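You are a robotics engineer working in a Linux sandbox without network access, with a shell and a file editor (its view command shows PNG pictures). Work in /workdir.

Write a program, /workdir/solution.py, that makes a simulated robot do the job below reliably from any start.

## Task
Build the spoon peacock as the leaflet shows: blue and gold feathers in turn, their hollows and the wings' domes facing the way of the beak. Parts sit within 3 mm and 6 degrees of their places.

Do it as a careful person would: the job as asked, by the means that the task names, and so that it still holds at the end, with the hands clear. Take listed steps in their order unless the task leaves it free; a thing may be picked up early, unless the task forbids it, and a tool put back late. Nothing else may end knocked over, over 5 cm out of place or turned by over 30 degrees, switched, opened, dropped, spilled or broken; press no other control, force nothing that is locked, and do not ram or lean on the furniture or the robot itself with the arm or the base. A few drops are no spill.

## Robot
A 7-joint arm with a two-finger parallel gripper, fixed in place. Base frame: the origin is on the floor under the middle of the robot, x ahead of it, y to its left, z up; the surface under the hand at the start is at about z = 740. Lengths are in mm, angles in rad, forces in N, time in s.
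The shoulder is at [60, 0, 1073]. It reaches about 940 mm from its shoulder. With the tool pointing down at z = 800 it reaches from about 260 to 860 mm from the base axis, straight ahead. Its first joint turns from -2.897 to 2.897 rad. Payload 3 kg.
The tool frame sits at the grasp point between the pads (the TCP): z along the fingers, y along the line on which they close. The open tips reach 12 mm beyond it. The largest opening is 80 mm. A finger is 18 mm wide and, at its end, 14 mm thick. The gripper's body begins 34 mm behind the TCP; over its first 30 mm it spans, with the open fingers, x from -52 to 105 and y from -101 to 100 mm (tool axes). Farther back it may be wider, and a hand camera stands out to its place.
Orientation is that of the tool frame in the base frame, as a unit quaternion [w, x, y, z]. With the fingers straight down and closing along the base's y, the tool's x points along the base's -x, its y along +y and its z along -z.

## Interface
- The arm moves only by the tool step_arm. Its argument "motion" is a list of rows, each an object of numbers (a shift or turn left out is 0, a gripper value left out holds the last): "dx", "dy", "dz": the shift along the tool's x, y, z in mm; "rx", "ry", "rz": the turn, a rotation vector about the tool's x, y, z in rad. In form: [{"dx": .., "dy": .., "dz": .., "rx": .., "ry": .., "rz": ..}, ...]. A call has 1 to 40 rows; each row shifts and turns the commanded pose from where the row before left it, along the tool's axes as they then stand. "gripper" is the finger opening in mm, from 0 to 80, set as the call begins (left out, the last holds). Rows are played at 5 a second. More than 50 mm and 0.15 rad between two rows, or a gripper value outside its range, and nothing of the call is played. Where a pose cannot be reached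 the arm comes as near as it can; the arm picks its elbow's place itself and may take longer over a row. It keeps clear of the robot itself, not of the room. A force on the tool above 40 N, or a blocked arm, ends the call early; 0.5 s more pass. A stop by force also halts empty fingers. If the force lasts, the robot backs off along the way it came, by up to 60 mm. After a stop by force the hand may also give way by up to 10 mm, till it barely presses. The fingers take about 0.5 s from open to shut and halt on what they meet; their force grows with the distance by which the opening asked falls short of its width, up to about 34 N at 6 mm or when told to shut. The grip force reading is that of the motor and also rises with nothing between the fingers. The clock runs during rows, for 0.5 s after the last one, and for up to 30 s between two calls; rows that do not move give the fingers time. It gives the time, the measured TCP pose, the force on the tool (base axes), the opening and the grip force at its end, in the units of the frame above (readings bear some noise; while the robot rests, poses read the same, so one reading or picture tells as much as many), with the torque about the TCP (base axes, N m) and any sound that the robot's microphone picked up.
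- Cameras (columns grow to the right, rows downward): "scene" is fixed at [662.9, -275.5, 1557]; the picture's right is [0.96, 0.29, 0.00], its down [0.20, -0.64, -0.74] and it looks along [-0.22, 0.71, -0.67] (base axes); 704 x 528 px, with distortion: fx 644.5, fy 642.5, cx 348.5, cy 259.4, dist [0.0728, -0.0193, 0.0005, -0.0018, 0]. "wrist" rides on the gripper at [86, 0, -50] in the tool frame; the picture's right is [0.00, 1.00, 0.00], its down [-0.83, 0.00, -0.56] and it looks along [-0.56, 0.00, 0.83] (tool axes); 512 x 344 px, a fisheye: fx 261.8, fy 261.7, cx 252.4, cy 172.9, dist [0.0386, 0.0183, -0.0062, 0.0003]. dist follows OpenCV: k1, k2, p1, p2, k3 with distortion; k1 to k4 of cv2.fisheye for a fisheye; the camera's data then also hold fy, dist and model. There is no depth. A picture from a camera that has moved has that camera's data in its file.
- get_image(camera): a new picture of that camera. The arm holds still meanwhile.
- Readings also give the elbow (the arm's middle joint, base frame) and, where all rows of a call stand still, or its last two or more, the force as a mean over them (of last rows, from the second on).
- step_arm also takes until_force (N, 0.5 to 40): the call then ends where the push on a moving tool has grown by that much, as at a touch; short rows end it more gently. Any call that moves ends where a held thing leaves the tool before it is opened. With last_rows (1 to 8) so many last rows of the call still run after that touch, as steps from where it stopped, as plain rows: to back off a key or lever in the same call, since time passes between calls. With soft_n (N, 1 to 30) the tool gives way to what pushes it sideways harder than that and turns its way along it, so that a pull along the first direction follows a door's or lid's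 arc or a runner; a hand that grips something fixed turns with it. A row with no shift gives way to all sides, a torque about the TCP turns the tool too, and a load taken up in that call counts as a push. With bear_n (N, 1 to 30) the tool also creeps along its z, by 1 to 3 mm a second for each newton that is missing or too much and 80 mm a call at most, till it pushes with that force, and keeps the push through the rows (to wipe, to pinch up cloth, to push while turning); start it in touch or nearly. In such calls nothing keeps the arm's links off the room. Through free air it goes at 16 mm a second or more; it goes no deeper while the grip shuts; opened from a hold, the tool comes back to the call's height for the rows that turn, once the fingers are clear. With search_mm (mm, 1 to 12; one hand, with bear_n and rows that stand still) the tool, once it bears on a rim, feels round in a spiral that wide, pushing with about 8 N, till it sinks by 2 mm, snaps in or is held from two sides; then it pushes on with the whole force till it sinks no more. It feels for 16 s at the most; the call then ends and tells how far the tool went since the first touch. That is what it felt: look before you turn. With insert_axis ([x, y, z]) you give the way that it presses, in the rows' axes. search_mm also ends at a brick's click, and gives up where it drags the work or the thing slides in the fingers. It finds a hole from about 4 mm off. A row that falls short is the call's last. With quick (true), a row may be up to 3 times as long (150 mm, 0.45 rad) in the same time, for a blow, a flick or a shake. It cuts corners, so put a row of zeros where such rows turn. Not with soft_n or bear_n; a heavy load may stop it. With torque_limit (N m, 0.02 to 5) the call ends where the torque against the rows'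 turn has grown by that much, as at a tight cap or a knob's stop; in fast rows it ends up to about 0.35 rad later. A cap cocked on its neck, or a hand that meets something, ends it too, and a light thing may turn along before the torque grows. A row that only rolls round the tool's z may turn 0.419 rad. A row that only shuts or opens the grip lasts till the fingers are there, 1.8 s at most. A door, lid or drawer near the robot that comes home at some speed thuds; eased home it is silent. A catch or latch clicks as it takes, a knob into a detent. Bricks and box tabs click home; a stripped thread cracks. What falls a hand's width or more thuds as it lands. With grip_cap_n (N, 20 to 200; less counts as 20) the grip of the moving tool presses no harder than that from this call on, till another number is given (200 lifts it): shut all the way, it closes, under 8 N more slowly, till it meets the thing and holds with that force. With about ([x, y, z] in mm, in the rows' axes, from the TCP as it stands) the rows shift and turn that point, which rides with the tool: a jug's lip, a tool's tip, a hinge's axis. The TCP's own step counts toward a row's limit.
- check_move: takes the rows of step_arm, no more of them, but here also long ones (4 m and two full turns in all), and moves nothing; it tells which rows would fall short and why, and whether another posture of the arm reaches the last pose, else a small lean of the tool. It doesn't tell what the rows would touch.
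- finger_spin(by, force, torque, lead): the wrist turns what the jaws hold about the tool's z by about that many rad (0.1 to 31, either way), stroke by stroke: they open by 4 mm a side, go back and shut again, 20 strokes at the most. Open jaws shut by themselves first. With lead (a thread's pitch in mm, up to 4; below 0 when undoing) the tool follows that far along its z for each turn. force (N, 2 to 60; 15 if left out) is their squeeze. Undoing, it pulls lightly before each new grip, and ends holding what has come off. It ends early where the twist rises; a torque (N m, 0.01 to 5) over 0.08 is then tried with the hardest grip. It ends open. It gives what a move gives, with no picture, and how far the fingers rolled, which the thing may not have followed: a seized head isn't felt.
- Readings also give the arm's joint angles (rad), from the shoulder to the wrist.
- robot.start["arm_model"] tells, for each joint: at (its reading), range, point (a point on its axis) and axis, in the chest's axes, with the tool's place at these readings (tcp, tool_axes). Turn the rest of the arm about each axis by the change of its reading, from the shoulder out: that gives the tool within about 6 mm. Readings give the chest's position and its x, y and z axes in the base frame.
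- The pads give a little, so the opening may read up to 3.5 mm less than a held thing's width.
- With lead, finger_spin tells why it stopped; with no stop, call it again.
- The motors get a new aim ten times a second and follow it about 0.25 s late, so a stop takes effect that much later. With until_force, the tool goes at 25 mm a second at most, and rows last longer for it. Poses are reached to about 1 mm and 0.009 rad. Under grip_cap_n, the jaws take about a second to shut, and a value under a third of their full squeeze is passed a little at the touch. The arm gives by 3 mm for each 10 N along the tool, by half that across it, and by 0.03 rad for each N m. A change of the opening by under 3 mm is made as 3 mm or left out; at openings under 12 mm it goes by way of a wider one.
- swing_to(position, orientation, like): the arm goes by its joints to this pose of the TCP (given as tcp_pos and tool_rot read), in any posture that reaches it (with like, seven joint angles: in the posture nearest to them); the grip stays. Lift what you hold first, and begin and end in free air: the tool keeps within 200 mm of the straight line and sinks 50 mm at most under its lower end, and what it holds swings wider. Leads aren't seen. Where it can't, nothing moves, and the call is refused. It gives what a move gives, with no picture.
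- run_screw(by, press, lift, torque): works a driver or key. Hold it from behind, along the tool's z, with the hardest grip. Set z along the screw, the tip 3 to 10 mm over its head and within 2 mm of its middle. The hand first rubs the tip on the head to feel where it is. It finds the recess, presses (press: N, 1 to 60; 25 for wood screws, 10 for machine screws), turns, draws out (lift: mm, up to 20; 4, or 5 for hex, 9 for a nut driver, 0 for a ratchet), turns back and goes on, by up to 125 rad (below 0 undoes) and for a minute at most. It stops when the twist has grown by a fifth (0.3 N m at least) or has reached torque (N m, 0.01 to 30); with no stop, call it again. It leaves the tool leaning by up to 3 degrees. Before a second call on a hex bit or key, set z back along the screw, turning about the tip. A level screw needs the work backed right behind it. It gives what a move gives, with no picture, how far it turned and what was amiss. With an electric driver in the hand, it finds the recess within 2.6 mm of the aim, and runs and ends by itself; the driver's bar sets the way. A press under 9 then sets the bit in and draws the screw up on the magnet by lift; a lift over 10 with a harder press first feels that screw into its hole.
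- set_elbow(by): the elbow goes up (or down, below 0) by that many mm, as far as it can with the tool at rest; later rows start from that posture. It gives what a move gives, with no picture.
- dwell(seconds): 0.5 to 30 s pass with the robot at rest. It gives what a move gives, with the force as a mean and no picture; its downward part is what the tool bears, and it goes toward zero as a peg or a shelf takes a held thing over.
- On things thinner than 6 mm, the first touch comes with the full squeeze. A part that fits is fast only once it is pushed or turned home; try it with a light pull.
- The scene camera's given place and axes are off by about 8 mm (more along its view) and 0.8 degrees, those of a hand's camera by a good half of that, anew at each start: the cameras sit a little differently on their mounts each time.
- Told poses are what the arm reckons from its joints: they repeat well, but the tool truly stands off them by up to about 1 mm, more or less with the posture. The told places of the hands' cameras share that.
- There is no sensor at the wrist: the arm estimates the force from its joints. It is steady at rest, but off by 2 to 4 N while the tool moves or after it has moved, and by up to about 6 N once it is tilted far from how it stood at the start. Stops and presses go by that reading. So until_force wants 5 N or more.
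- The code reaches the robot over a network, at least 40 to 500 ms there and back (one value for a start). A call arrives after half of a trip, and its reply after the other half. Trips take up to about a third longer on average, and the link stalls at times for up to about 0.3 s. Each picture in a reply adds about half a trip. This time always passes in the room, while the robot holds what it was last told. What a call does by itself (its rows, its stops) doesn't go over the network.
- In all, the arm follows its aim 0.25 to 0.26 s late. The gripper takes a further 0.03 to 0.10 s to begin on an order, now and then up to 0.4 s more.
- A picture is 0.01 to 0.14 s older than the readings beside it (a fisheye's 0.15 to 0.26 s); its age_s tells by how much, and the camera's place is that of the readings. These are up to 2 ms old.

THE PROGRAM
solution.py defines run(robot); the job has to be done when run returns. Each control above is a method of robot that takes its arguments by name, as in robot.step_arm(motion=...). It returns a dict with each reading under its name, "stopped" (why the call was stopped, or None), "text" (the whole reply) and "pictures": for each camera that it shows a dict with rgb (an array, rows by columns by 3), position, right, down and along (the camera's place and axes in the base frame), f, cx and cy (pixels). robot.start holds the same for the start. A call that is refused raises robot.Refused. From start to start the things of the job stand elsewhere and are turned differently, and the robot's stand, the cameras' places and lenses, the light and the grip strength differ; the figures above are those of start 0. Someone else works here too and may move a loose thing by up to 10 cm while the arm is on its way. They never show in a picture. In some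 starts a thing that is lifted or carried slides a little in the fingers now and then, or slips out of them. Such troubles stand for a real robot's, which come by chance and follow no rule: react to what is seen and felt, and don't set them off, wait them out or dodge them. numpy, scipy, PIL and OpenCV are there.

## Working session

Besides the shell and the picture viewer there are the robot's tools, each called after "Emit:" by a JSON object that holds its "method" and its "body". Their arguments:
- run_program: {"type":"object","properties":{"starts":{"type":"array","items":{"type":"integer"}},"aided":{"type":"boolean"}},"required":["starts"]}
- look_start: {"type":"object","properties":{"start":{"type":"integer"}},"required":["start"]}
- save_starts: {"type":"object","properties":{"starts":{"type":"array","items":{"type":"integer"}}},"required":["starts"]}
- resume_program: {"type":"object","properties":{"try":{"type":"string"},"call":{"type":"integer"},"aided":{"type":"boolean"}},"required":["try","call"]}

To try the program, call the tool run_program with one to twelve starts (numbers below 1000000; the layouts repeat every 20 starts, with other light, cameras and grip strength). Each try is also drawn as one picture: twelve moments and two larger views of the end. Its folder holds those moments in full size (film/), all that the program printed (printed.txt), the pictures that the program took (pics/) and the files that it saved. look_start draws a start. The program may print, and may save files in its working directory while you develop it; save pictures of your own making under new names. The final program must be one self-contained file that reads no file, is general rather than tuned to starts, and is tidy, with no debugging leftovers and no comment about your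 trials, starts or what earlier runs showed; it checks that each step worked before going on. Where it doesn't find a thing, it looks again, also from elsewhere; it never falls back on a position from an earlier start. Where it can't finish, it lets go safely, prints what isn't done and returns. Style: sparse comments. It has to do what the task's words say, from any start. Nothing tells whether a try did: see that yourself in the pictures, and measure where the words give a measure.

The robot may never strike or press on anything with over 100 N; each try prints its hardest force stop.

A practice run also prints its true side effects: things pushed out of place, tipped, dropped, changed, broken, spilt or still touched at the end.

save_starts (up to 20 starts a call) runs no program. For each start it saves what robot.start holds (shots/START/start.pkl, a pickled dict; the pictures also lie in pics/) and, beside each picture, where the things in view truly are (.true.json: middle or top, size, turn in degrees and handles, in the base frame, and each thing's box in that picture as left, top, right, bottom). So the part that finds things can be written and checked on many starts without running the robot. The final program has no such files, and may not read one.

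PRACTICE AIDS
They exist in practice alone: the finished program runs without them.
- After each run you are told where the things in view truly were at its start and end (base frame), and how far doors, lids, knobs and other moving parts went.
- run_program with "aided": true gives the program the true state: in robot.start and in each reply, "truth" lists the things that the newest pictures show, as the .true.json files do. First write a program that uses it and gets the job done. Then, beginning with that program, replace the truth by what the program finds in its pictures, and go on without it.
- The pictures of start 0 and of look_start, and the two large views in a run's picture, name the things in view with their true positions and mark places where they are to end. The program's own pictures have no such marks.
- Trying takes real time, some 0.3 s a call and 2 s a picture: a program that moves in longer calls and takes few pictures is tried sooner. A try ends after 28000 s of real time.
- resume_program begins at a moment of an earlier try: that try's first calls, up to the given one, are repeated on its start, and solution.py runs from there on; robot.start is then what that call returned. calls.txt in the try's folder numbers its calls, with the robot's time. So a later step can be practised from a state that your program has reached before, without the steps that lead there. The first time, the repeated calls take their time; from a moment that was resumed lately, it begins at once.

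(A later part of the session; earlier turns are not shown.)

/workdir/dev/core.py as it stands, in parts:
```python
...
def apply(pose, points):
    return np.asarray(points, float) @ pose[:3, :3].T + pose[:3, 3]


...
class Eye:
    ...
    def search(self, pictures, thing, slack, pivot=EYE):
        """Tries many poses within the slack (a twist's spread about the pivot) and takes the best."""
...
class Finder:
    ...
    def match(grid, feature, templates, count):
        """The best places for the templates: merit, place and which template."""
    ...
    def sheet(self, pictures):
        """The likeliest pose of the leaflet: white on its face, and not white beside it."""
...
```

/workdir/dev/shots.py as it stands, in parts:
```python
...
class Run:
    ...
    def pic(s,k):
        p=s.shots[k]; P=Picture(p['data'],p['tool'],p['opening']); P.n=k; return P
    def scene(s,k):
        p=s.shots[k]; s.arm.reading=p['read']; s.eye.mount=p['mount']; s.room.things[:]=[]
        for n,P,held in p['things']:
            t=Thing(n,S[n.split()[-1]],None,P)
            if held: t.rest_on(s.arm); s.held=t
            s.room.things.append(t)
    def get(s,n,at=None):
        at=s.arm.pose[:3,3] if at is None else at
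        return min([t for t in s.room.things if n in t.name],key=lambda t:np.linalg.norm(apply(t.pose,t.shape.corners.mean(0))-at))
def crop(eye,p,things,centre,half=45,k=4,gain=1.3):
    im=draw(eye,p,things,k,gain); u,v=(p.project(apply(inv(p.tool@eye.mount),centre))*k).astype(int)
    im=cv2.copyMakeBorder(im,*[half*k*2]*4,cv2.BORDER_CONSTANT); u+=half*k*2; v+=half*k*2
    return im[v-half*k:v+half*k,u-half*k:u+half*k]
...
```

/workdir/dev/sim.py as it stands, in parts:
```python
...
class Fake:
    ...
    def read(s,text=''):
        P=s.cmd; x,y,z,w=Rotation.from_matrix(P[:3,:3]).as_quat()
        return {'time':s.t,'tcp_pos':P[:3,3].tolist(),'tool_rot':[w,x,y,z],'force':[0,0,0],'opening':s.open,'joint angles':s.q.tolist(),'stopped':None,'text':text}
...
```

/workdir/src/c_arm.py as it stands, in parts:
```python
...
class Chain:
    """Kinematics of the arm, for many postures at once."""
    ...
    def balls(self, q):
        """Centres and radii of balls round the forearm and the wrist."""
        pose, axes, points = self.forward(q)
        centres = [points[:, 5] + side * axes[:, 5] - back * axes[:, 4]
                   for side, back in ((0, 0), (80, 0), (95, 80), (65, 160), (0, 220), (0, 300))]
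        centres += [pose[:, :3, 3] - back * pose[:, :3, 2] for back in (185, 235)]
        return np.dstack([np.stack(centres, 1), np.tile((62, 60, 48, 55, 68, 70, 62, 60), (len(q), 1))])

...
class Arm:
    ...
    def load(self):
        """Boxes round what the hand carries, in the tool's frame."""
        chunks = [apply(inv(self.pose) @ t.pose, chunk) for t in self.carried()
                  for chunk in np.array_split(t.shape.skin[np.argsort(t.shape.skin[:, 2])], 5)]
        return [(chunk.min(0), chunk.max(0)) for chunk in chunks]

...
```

View /workdir/v/a.png

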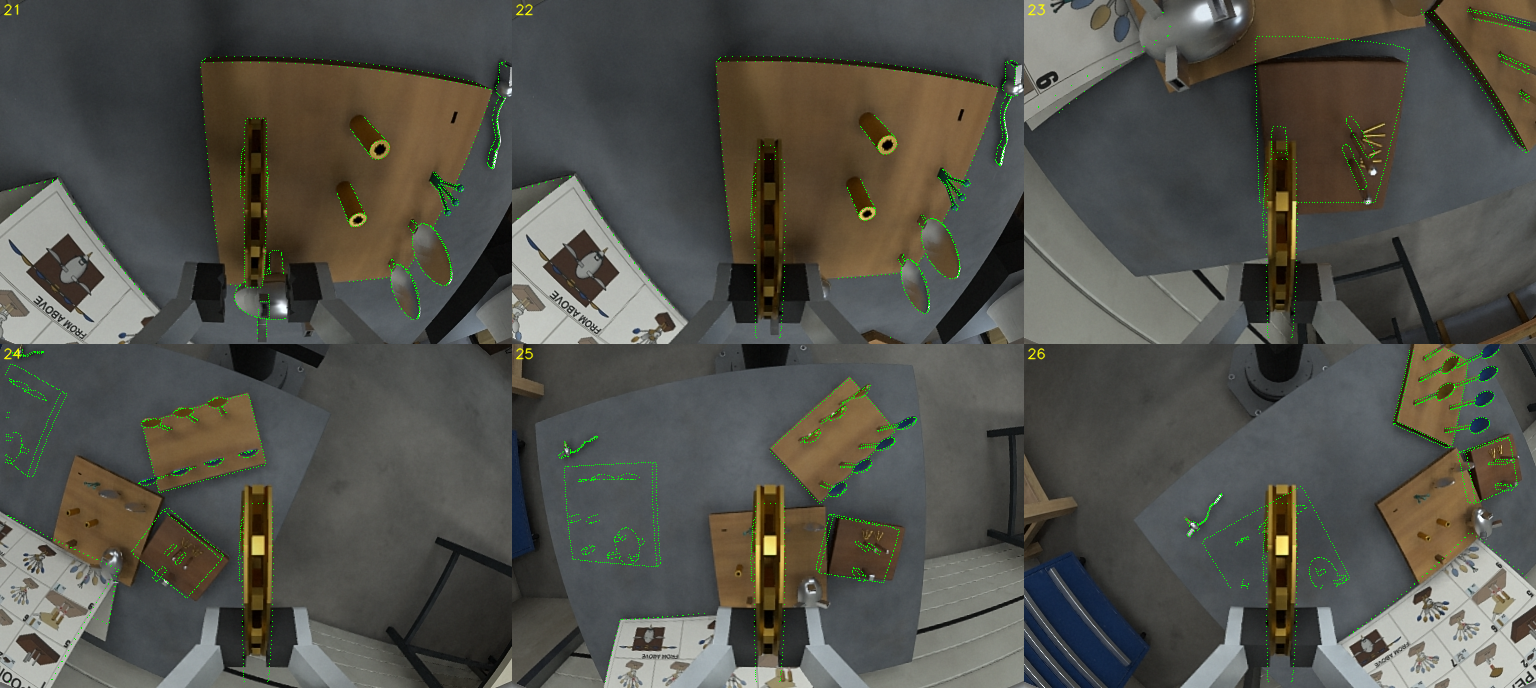

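```bash
cd /workdir && grep -h -A6 "take crest" runs/02[0-2]*/log.txt | grep open | head -5; grep -h -i "crest" runs/0[01]*/printed.txt | cut -c1-200 | head -12; cd dev; python - <<'E'
from shots import *
r=Run('024_start48'); print([t for t in r.shots[160]['truth'] if t['name']=='crest'])
for n in (43,44,50):
    for f in glob.glob(f'../runs/024_start{n}/route*.pkl'):
        d=pickle.load(open(f,'rb')); T=d['aim']; ch=Chain(r.start); q=np.array([d['read']['joint angles']])
        print(n,T[:3,3],'cam',apply(T,(100,0,-60)),'q',q[0],'wrist',ch.balls(q)[0,0,:3],'goal',d['goal'][:3,3])
ims=[]
for k in (159,160,161,162):
    r.scene(k); t=r.get('crest') if k<161 or 1 else None
    ims+= [crop(r.eye,r.pic(k),[t],apply(t.pose,(0,0,35)),45,4),crop(r.eye,r.pic(k),[],apply(t.pose,(0,0,35)),45,4)]
sheet(ims,4,'../v/a.png')
E
```

```text
[{'name': 'peacock plinth', 'centre': [539.0, 323.0, 780.0], 'size': [140.0, 110.0, 80.0], 'yaw': 156.0, 'tilt': 0, 'foot_top_z': [740.0, 820.0]}, {'name': 'tail fan', 'centre': [776.0, 90.0, 803.0], 
0.8395383358001709 {'stopped': None, 'text': 'taken', 'taken': '', 'truth': [{'name': 'peacock plinth', 'centre': [539.0, 323.0, 780.0], 'size': [140.0, 110.0, 80.0], 'yaw': 156.0, 'tilt': 0, 'foot_to
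{'stopped': None, 'text': 'every row is in reach', 'every row is in reach': '', 'truth': [{'name': 'peacock plinth', 'centre': [539.0, 323.0, 780.0], 'size': [140.0, 110.0, 80.0], 'yaw': 156.0, 'tilt'
{'stopped': None, 'text': 'would fall short: row 1 (row 1: the arm is stretched; short by 445.0 mm and 0.0 rad; no clear posture reaches the last pose from here)', 'would fall short': 'row 1 (row 1: t
[{'name': 'crest', 'centre': [689.0, 162.0, 769.0], 'size': [27.0, 5.0, 50.0], 'yaw': -53.0, 'tilt': 0, 'foot_top_z': [744.0, 794.0]}]
43 [ 159.8 -141.  1101. ] cam [ 163.29  -67.91 1191.81] q [-2.44  1.18  2.26  2.6  -0.49  2.44  1.2 ] wrist [ 278.51 -168.09 1290.55] goal [  -3.64  -21.41 1116.59]
43 [-97.  265.2 871.7] cam [-109.5   196.62  965.19] q [ 0.3   0.4   1.7   2.7  -0.41  1.    0.83] wrist [ -68.8   294.42 1093.06] goal [-196.54  135.43  903.44]
44 [   3.9  -68.7 1128.1] cam [  12.05  -17.91 1232.76] q [-1.74 -1.29  0.14  2.82 -0.24  2.12 -0.39] wrist [  82.61 -104.45 1335.44] goal [  -1.28  -20.82 1121.67]
44 [-98.7 262.  879.6] cam [-116.43  192.    971.17] q [ 0.27  0.49  1.73  2.7  -0.5   1.05  0.97] wrist [ -66.05  292.66 1099.8 ] goal [-197.24  134.97  906.47]
50 [-161.   268.2  848. ] cam [-132.63  219.01  949.86] q [ 0.97  0.41  1.2   2.52 -0.36  1.05  0.42] wrist [-147.53  314.56 1067.44] goal [-249.79   85.69  900.76]
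50 [ 111.6 -140.6 1110.1] cam [ 109.52  -81.3  1210.5 ] q [-0.59 -0.91 -0.07  2.74 -0.37  2.04  0.18] wrist [ 208.27 -125.11 1312.24] goal [   2.21  -16.69 1116.44]Traceback (most recent call last):
  File "<stdin>", line 9, in <module>
  File "/workdir/dev/shots.py", line 20, in get
    return min([t for t in s.room.things if n in t.name],key=lambda t:np.linalg.norm(apply(t.pose,t.shape.corners.mean(0))-at))
ValueError: min() iterable argument is empty
```

View /workdir/v/a.png

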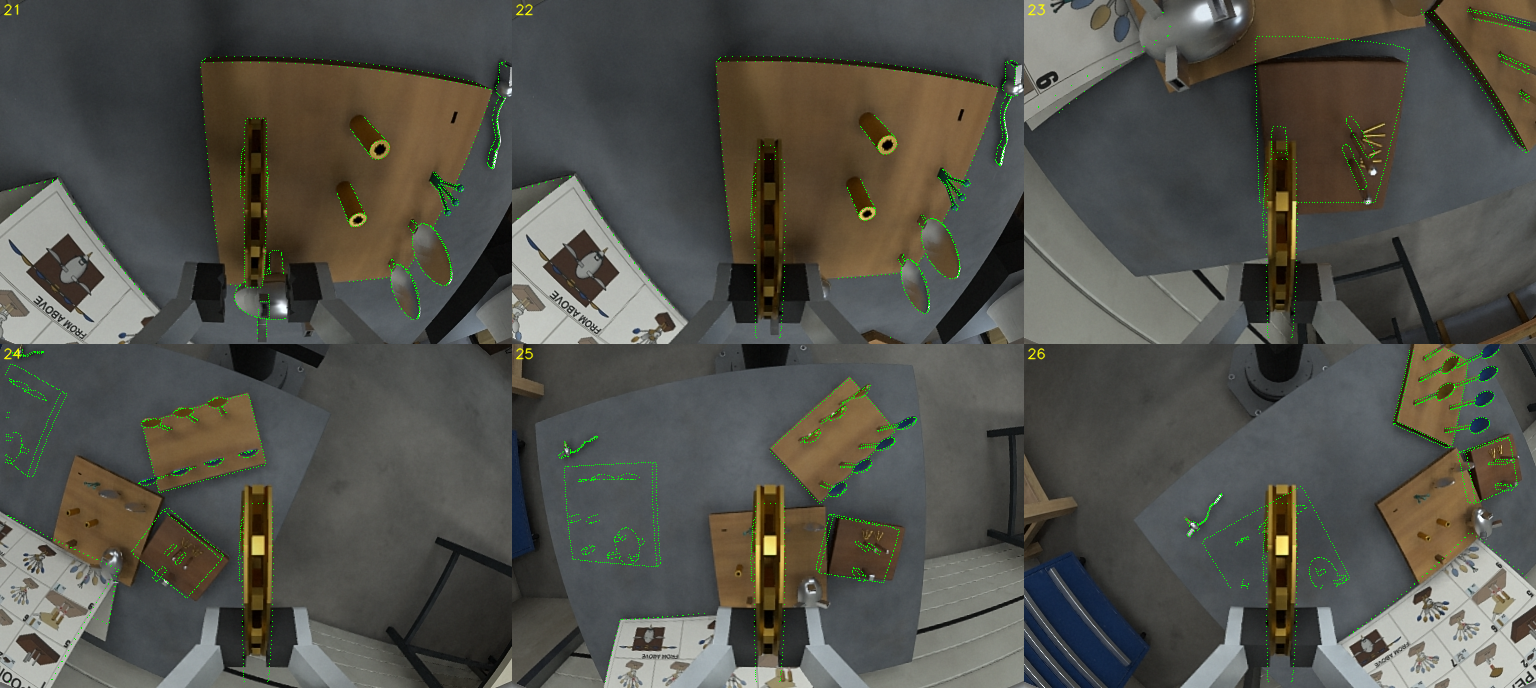

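```bash
cd /workdir && L(){ grep " c[0-9]" runs/024_start$1/log.txt | grep -v "creep" | cut -c1-215; }; L 40 | awk '/plan tube/{c++} c>=1' | head -120 | grep -v "fit \[.*block\|^.*study 0" | head -100
```

```text
 538.0 c283 plan tube 
 538.0 c283    grip 1 to plinth [-12. -16.  28.   0.   0.   0.]
 538.0 c283 take tube 
 551.5 c290    open 11.3 err [-0.2  0.  -0.3 -0.   0.  -0. ] q [ 0.9  0.7 -0.5  2.   0.8  0.5 -1. ] F [0.3 1.1 0.2]
 553.3 c292 insert tube  
 560.7 c294    fit [100] plinth 0.69 [-0.5 -1.  -0.1  0.  -0.  -0.1]
 560.7 c294      at [ 0.5  0.3 80.  -0.1  0.2  0.2] F [-1.2  0.4 -1.7]
 560.7 c294     fit_held 0.28
 563.1 c296    fit [100, 101] plinth 0.61 [ 0.1  0.3  0.1  0.1 -0.   0. ]
 568.6 c300    fit [102] plinth 0.66 [-0.2 -0.  -0.1  0.1 -0.  -0.1]
 568.6 c300      at [ 0.   0.5 46.3 -0.4  0.3  0.3] F [-0.7  0.8 -0. ]
 570.9 c302    fit [103] plinth 0.62 [ 0.1 -0.1 -0.1  0.1 -0.   0.1]
 570.9 c302      at [ 0.1  0.6 35.9 -0.4  0.3  0.2] F [-0.7  0.8 -0.9]
 576.2 c305    [0. 0. 0. 0. 0. 0.] q [ 1.5  0.2 -0.5  2.5  0.1  0.3  0.2] F [-1.5 -0.7  0. ]
 576.2 c305 study tube
 582.4 c309    [-0.3  0.1  0.9  0.  -0.3  0. ] truth [-11.2 -16.6  45.6] off [ 1.1 -0.7 -0.3] tilt 0 vs 0.5
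 582.4 c309 plan tube 
 582.4 c309    grip 1 to plinth [ 12. -16.  28.   0.   0.   0.]
 582.4 c309 take tube 
 597.4 c316    open 11.3 err [-0.1  0.  -0.2 -0.   0.  -0. ] q [ 0.7  0.7 -0.4  1.9  0.7  0.5 -0.9] F [ 0.5  1.7 -0.8]
 599.2 c318 insert tube  
 607.0 c320    fit [109] plinth 0.68 [ 0.6 -0.8  0.2 -0.1 -0.  -0.2]
 607.0 c320      at [-0.2  0.8 79.5 -0.2  0.2  0.2] F [-1.4  0.9 -0.5]
 607.0 c320 TROUBLE Trouble the tube seems to have slid in the fingers ['advance', 'insert'] [370.1 389.4 879.9]
 607.0 c320 inspect tube
 617.0 c326     fit_held 3.18
 617.0 c326    fit ['c'] tube 0.68 [-0.   0.2 -0.1 -0.   0.1  0. ]
 617.0 c326    truth [-89.6 197.6 205.7] off [ 0.4 -1.2 -0.9] tilt 6 vs 6.0 open 10.9 vs grip [-0.1  0.1  3.1  0.1 -0.3 -0. ]
 617.0 c326 plan tube 
 617.0 c326    grip 15 to plinth [ 12. -16.  28.   0.   0.   0.]
 617.0 c326 insert tube  
 622.9 c328    fit [113] plinth 0.67 [ 0.8 -0.9  0.3 -0.  -0.  -0. ]
 622.9 c328      at [-0.6  0.6 79.7  0.   0.1  0.2] F [-0.7 -0.5 -0.9]
 625.1 c330    fit [113, 114] plinth 0.56 [-0.5  0.4  0.  -0.  -0.   0. ]
 633.2 c337    ! stopped in row 6: the force on the tool changed by as much as was asked; the commanded pose now lies on the row's line, as far along as the tool got [] F [-0.4, 2.0, 0.6] open 10.9
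 635.2 c338    fit [115] plinth 0.73 [-0.5  0.4 -0.2  0.  -0.  -0. ]
 635.2 c338      at [ 1.1 -0.1 52.8 -0.1  0.2 -0.2] F [-1.8  1.   0.6]
 635.2 c338 withdraw tube 
 642.5 c344    ! stopped in row 5: the force on the tool changed by as much as was asked; the commanded pose now lies on the row's line, as far along as the tool got [] F [0.2, -0.6, 0.3] open 10.9
 644.2 c345    fit [116] plinth 0.72 [-0.2 -0.  -0.1  0.   0.   0.1]
 644.2 c345      at [-0.  -0.  51.9  0.3  0.   0.3] F [ 0.6 -0.2  0.3]
 644.2 c345 withdraw tube 
 651.2 c350    fit [117] plinth 0.71 [ 0.4 -0.  -0.1  0.  -0.  -0.1]
 651.2 c350      at [-0.3 -0.  46.5 -0.2 -0.2 -0.1] F [-0.8  1.6  0.3]
 653.6 c352    fit [118] plinth 0.65 [ 0.   0.2 -0.1  0.  -0.   0.1]
 653.6 c352      at [-0.3 -0.2 35.7 -0.2 -0.1 -0.2] F [-0.9  1.5 -1.8]
 658.6 c355    [0. 0. 0. 0. 0. 0.] q [ 1.2  0.1 -0.3  2.5 -0.   0.3  0.3] F [ 0.4 -0.4 -0.5]
 658.6 c355 study tube
 665.2 c359    [ 0.4 -0.2  0.8  0.2 -0.1 -0. ] truth [ 13.  -17.   45.4] off [ 0.7 -0.7 -0.4] tilt 0 vs 0.6
 665.2 c359 plan body 
 665.2 c359    grip 2 to plinth [  0. -16.  62.   0.   0.   0.]
 665.2 c359 take body 
 679.4 c366    open 12.5 err [ 0.3  0.   0.1 -0.  -0.1 -0. ] q [ 0.9  0.6 -0.4  2.   0.4  0.5 -0.5] F [ 1.   1.  -0.9]
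 681.4 c368 insert body  
 688.4 c370    fit [124] plinth 0.67 [ 0.6 -1.1 -0.  -0.  -0.  -0. ]
 688.4 c370      at [-0.6  0.6 45.4 -0.  -0.1 -0.1] F [-0.   0.1 -1.8]
 688.4 c370     fit_held 0.57
 690.9 c372    fit [124, 125] plinth 0.68 [-0.1  0.   0.1 -0.1 -0.  -0.1]
 696.3 c376    fit [126] plinth 0.72 [ 0.3  0.3  0.  -0.  -0.  -0. ]
 696.3 c376      at [-0.1  0.6 12.   0.  -0.1 -0.1] F [-1.4  0.2 -1. ]
 698.9 c378    fit [127] plinth 0.77 [-0.4 -0.1 -0.2  0.   0.   0. ]
 698.9 c378      at [ 0.   0.7  0.5  0.  -0.  -0.1] F [ 0.5 -2.5  7. ]
 703.6 c381    [0. 0. 0. 0. 0. 0.] q [ 1.2  0.  -0.2  2.5 -0.   0.5  0.3] F [ 0.3  0.4 -1.6]
 703.6 c381 study body
 709.8 c385    [ 0.1 -0.   1.  -0.6 -0.   0.3] truth [  0.7 -15.1  97.2] off [ 0.6  0.6 -0.8] tilt 0 vs 0.5
 709.8 c385 plan wing 
 709.8 c385    grip 0 to body [16.3 12.1 50.5  0.  45.   0. ]
 709.8 c385 take wing 
 723.0 c393    open 34.3 err [-0.6  0.   0.1 -0.  -0.3 -0. ] q [ 1.2  0.6 -0.7  2.3  2.   0.5 -2.1] F [-1.2  1.  -1.4]
 725.5 c395 insert wing  
 731.4 c397    fit [133] plinth 0.72 [-0.2  0.2 -0.  -0.   0.  -0.1] body 0.57 [ 0.2 -0.  -0.   0.   0.   0.1]
 731.4 c397      at [ 0.   0.3 45.6 -0.3 -0.  -0.2] F [ 0.3  0.7 -1.9]
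 731.4 c397     fit_held 0.81
 733.8 c399    fit [133, 134] plinth 0.68 [-0.   0.  -0.1 -0.   0.  -0. ] body 0.58 [ 0.2 -0.  -0.   0.2 -0.1  0.1]
 739.3 c403    fit [135] plinth 0.68 [ 0.2  0.4  0.1  0.  -0.  -0.1] body 0.61 [ 0.1 -0.1  0.1  0.7 -0.  -0.2]
 739.3 c403      at [-0.1  0.5 10.5 -0.7 -0.   0. ] F [ 1.4  1.7 -0.9]
 741.6 c405    fit [136] plinth 0.70 [-0.3 -0.4  0.1  0.   0.  -0. ] body 0.58 [-0.1 -0.2  0.   0.1 -0.  -0.1]
 741.6 c405      at [-0.2  0.4  0.8 -0.1  0.1  0.2] F [0.2 1.7 2.5]
 746.9 c408    [0. 0. 0. 0. 0. 0.] q [ 1.5  0.  -0.9  2.6  1.7  0.7 -1.3] F [ 1.8  0.3 -1.1]
 746.9 c408 study wing
 754.0 c412    [ 0.1 -0.1  0.7  3.2  4.2  0.8] truth [ 47.7  -9.3 140.4] off [ 0.3 -0.1 -0.2] tilt 50 vs 49.5
 754.0 c412 plan wing 
 754.0 c412    grip 2 to body [-16.3  12.1  50.5   0.  -45.    0. ]
 754.0 c412 take wing 
 766.2 c419    open 33.9 err [ 0.2  0.   0.1  0.   0.1 -0. ] q [ 1.5  0.6 -0.8  2.3  1.8  0.4 -1.7] F [0.2 1.  0.1]
 768.6 c421 insert wing  
 776.8 c423    fit [142] plinth 0.69 [ 0.5  0.4 -0.  -0.  -0.  -0.2] body 0.54 [-0.3  0.1 -0.1  0.2  0.  -0.6]
 776.8 c423      at [ 0.4 -1.5 46.   0.5  0.2 -0.1] F [-0.3 -0.8  1.5]
 776.8 c423     fit_held 0.78
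 779.3 c425    fit [142, 143] plinth 0.71 [-0.  -0.1  0.1 -0.  -0.   0.1] body 0.55 [-0.3  0.3 -0.   0.2  0.  -0.6]
 784.8 c429    fit [144] plinth 0.68 [-0.5 -0.1  0.3 -0.  -0.   0.1] body 0.59 [-0.1 -0.2 -0.1 -0.2  0.3 -1.4]
 784.8 c429      at [-0.1 -0.3 15.   1.1 -0.   0.3] F [ 2.1  0.8 10.2]
 784.8 c429 withdraw wing 
 787.0 c430 TROUBLE Trouble the wing did not go in ['advance', 'insert'] [321.7 468.3 916.4]
 787.0 c430 inspect wing
 796.8 c436     fit_held 0.38
 796.8 c436    truth [-89.8 196.9 193.5] off [-0.7  0.8 -2. ] tilt 21 vs 21.5 open 33.9 vs grip [ 0.3 -0.6  0.3 -0.6  0.4  0.6]
 796.8 c436 plan wing 
 796.8 c436    grip 5 to body [-16.3  12.1  50.5   0.  -45.    0. ]
 796.8 c436 insert wing  
```

```bash
cd /workdir && cat > dev/lg.py <<'E'
import sys,re,glob
# lg.py run t0 t1 [regex to keep]
L=open(glob.glob(f'/workdir/runs/{sys.argv[1]}*')[0]+'/log.txt').read().split('\n'); t0,t1=float(sys.argv[2]),float(sys.argv[3])
keep=sys.argv[4] if len(sys.argv)>4 else r'TROUBLE|  at |  ! |truth|take |open |grip |NOT F|fit_held|drag|lay |press|survey'
last=''
for l in L:
    m=re.match(r'\s*([\d.]+) c(\d+) (.*)',l)
    if not m or not t0<=float(m[1])<=t1 or not re.search(keep,l): continue
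    s=re.sub(r'\s+',' ',m[3]).replace('[ ','[').replace(' ]',']'); s=re.sub(r'-0\.(?=[ \]])','0',s); s=re.sub(r'\.(?=[ \]])','',s)
    s=re.sub(r'stopped in row (\d+): the force on the tool changed.*got \[\]',r'force row \1',s); s=re.sub(r' q \[.*?\]','',s)
    if s!=last: print(round(float(m[1])),s[:190])
    last=s
E
python dev/lg.py 024_start40 790 990; echo; python dev/lg.py 024_start46 100 260 'TROUBLE|  at |  ! |vs grip|fit_held|plinth 0.[0-4]'; python dev/lg.py 024_start46 260 1220 'TROUBLE|  ! |vs grip|lying|plinth 0.[0-4]'
```

```text
797  fit_held 0.38
797  truth [-89.8 196.9 193.5] off [-0.7 0.8 -2] tilt 21 vs 21.5 open 33.9 vs grip [0.3 -0.6 0.3 -0.6 0.4 0.6]
797  grip 5 to body [-16.3 12.1 50.5 0 -45 0]
802  at [0.5 0.6 45.2 -0.4 0.2 0.3] F [0.4 0.4 1.7]
812  at [-0.3 -0.4 14.9 0.1 -0.3 0.3] F [0.9 -0.9 7]
823  at [-0.1 1 13.8 0.6 0.1 -0.2] F [0.7 0.6 6.7]
823  ! force row 3 F [-0.6, 2.1, 4.1] open 33.5
825  at [-0.4 0 14.2 0.2 0.4 0.2] F [1.5 0.8 4.3]
825  ! force row 4 F [-0.1, 1.0, 1.2] open 33.5
827  at [-0.7 0.1 14 0.4 -0.1 -0.1] F [0.2 0.5 1.5]
832  ! force row 7 F [0.4, 1.2, 0.9] open 33.5
834  at [-1.1 0.6 18.1 0.2 0 -0.1] F [0.1 1.1 1.1]
837 TROUBLE Trouble the wing did not go in ['advance', 'insert'] [322.6 470.8 918.1]
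846  fit_held 1.9
846  truth [-92.4 197.4 193.6] off [-0.6 -0.3 -0.6] tilt 20 vs 21.2 open 33.5 vs grip [-0.2 -0.1 1.4 0.3 -0.4 0.8]
846  grip 5 to body [-16.3 12.1 50.5 0 -45 0]
852  at [-0.1 -0.1 45.5 -0.1 0.2 0.2] F [0.2 -0.8 1]
852 TROUBLE Trouble the wing seems to have slid in the fingers ['advance', 'insert'] [314.4 476.9 930.5]
852  ! stopped in row 22: the held thing left the tool; the commanded pose is now the measured one ['heard: thud'] F [0.3, 0.5, -0.7] open 0.0
858 TROUBLE Slipped the wing slipped out of the fingers ['advance', 'inspect', 'travel2', 'travel', 'play'] [487.6 600.4 927.6]
858  ! None ['heard: thud'] F [1.8, 1.1, -1.6] open 0.0
884  lying 162 [274.6 487.8 738.5] 0.97 [0.1 1 0.1] truth [-132.7 -29.4 4.3] off [-0.3 -0.3 0.1] tilt 82 vs 82.6
884  [247.4 526.6 742.6 81.9 18.9 32.6] truth [-132.7 -29.4 4.3] off [-0.3 -0.3 0.1] tilt 82 vs 82.6
884  grip 11 to None [619.3 259.1 771.1 84.8 -35.6 -35.6]
884 take wing 
908  open 33.9 err [-0.3 0 0.7 0 -0.1 0] F [0.3 1.1 2.2]
910 lay wing 
936  lying 167 [584.6 225.3 765.9] 1.09 [0.1 1 0.1] truth [271.4 55.3 23.8] off [0.6 -0.1 0.4] tilt 82 vs 82.2
936  [619.8 260 761.8 74.4 -38.2 -32.9] truth [271.4 55.3 23.8] off [0.6 -0.1 0.4] tilt 82 vs 82.2
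936  grip 9 to rack [-50 -40 4 0 0 180]
936 take wing 
950  open 34.3 err [-0.2 0 0 0 -0.1 0] F [0.5 0.9 -0.4]
953  ! stopped in row 29: the held thing left the tool; the commanded pose is now the measured one ['heard: thud'] F [-0.4, 0.7, -2.9] open 0.0
960 TROUBLE Slipped the wing slipped out of the fingers ['advance', 'inspect', 'travel2', 'travel', 'play'] [338.9 618.2 972.7]
984  lying 175 [424.4 556.1 738.5] 0.86 [0 -1 0] truth [-88.8 126.7 4.8] off [-0.3 0.2 -0.3] tilt 90 vs 91.0
984  [378.4 551.9 742.4 -71.1 67 -63.2] truth [-88.8 126.7 4.8] off [-0.3 0.2 -0.3] tilt 90 vs 91.0
984 TROUBLE Trouble no grip suits the wing ['advance', 'plan'] [287.6 585 877.7]

136  at [-0.2 0 55.7 -0.1 0 0] F [1.2 -1 -2.2]
136  fit_held 0.58
150  at [-0.1 0.8 26.5 -0.3 0 0.1] F [1.3 -4 8.3]
153 TROUBLE Trouble the fan did not go in ['advance', 'insert'] [537.6 502.3 884.3]
164  fit_held 0.73
164  truth [48.5 84.4 163.7] off [-0.6 -0.2 -0.9] tilt 31 vs 31.0 open 7.6 vs grip [-0.1 0.2 -0.2 0.1 -0.2 0]
170  at [-0.1 -0.5 56.4 0.3 0.3 -0.1] F [0.5 -1.5 -1]
182  at [0.1 0.4 24.9 -0.3 0 -0.1] F [1.3 -3.1 5.3]
186  at [-0.5 0.6 1 0 0.1 -0.1] F [4.5 -12.1 27.9]
224  at [-1.3 -0.2 47.4 0 0 0] F [1.4 -1.7 1]
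224  fit_held 0.83
234  at [0.4 0.2 13.3 -0.1 0.1 0] F [1.4 -0.6 2.5]
237  at [0.5 0 -0.7 -0.2 0 0] F [2.3 -2.4 0.1]
534 TROUBLE Trouble a pose is out of reach ['advance', 'insert', 'travel2', 'travel', '__init__'] [193 535.3 884.2]
767 TROUBLE Trouble the body seems to have slid in the fingers ['advance', 'insert'] [475.1 456.9 913]
778  truth [101.8 139.4 184.7] off [0.4 1.3 -0.5] tilt 19 vs 19.1 open 12.2 vs grip [0.7 0.2 0 0.4 5 0.7]
949  truth [22.6 158.5 260.2] off [1.8 -0.9 0.3] tilt 12 vs 9.9 open 5.8 vs grip [-0.3 -0.6 -0.1 0.3 -0.1 -0.2]
957  fit [162] plinth 0.23 [0.8 -0.4 0 0 0 0] body 0.48 [0 0.1 -0.1 0.4 0.1 -0.1]
957 TROUBLE Moved the plinth is not where it was ['advance', 'insert', 'refit2', 'refit'] [478.5 447.3 1001.3]
1012  truth [22.3 159.6 259.2] off [-1.4 -1 -1.5] tilt 8 vs 9.2 open 5.8 vs grip [-1.1 -0.5 -0.5 0 -0.7 -0.5]
1022  fit [173] plinth 0.28 [1.8 -0.6 -0.1 0 0 -0.1] body 0.44 [0 0.1 0 0.8 0.1 0.1]
1022 TROUBLE Moved the plinth is not where it was ['advance', 'insert', 'refit2', 'refit'] [479.5 448.3 1001.4]
1073  truth [21.9 166.3 258.1] off [-5.9 0 -2.8] tilt 0 vs 7.7 open 5.8 vs grip [-2.8 -0.5 -1.2 -1.1 -2.4 -1.4]
1083  fit [184] plinth 0.36 [0.5 -0.6 0 0 0 0] body 0.44 [0 0.1 0 0.8 0.2 0]
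1083 TROUBLE Moved the plinth is not where it was ['advance', 'insert', 'refit2', 'refit'] [478.7 446.2 999.5]
1136  truth [23 165.2 258] off [-2.5 0 -1.2] tilt 4 vs 4.8 open 5.8 vs grip [-5.4 -0.4 2.7 -0.8 -5.5 -1.4]
1156  ! force row 5 F [0.5, 0.1, 0.9] open 5.8
1166  ! force row 3 F [1.1, -1.3, 2.0] open 5.8
1168  ! force row 4 F [-0.6, -2.9, 4.3] open 5.8
1179  ! force row 5 F [1.7, 0.2, 0.3] open 5.8
1184 TROUBLE Trouble the neck did not go in ['advance', 'insert'] [199.4 522 872]
1184  ! stopped in row 18: the held thing left the tool; the commanded pose is now the measured one ['heard: thud'] F [1.5, 0.1, 0.1] open 0.0
1189 TROUBLE Slipped the neck slipped out of the fingers ['advance', 'inspect', 'travel2', 'travel', 'play'] [426.9 552.9 1139.6]
1189  ! None ['heard: thud, thud'] F [2.0, -1.6, -0.5] open 0.0
1202  lying 205 [639.1 760.3 739.3] 0.0 [0.1 -0.1 1] truth [68.7 -240.9 7] off [223.7 -54.5 -380.9] tilt 88 vs 9.1
1212  lying 205 [549.8 705.8 739.3] 0.65 [1 -0.1 0] truth [68.7 -240.9 7] off [58.8 391.6 -161.2] tilt 88 vs 87.4
1212 TROUBLE Trouble no grip suits the neck ['advance', 'plan'] [413 734.2 877]
```

```bash
cd /workdir && wc -l src/*.py dev/*.py
```

```text
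    99 src/a_geometry.py
   161 src/b_shapes.py
   322 src/c_arm.py
   202 src/d_eye.py
   143 src/e_survey.py
   133 src/f_parts.py
   223 src/g_job.py
   180 src/h_plan.py
   254 src/i_handle.py
    39 dev/ba11.py
    39 dev/ba11b.py
   126 dev/base.py
    15 dev/body.py
  1717 dev/core.py
   107 dev/dbg.py
     5 dev/ed.py
    66 dev/exp.py
    59 dev/exp1.py
    24 dev/exp2.py
    25 dev/exp3.py
    42 dev/exphead.py
    42 dev/fake.py
    30 dev/fitneck.py
     5 dev/l10.py
    21 dev/lay.py
    12 dev/lg.py
    12 dev/run1.py
    46 dev/shapefit.py
    18 dev/sheet.py
    38 dev/shots.py
     5 dev/show.py
    74 dev/sim.py
    10 dev/survey.py
    16 dev/survey2.py
    10 dev/t1.py
    20 dev/t10.py
    16 dev/t11.py
     6 dev/t12.py
     7 dev/t13.py
    13 dev/t14.py
    19 dev/t15.py
    11 dev/t16.py
    26 dev/t17.py
    10 dev/t18.py
     9 dev/t19.py
     7 dev/t2.py
    11 dev/t20.py
    21 dev/t21.py
    36 dev/t22.py
    37 dev/t23.py
     9 dev/t24.py
     9 dev/t25.py
     8 dev/t26.py
    29 dev/t27.py
    15 dev/t28.py
    17 dev/t29.py
    23 dev/t3.py
    19 dev/t30.py
    17 dev/t31.py
    17 dev/t32.py
     5 dev/t33.py
    16 dev/t34.py
    16 dev/t35.py
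     8 dev/t36.py
     6 dev/t37.py
    18 dev/t38.py
    17 dev/t39.py
    13 dev/t4.py
    10 dev/t40.py
    39 dev/t5.py
    20 dev/t6.py
    25 dev/t7.py
    16 dev/t8.py
    13 dev/t9.py
   110 dev/vis.py
    15 dev/worlds.py
  5079 total
```

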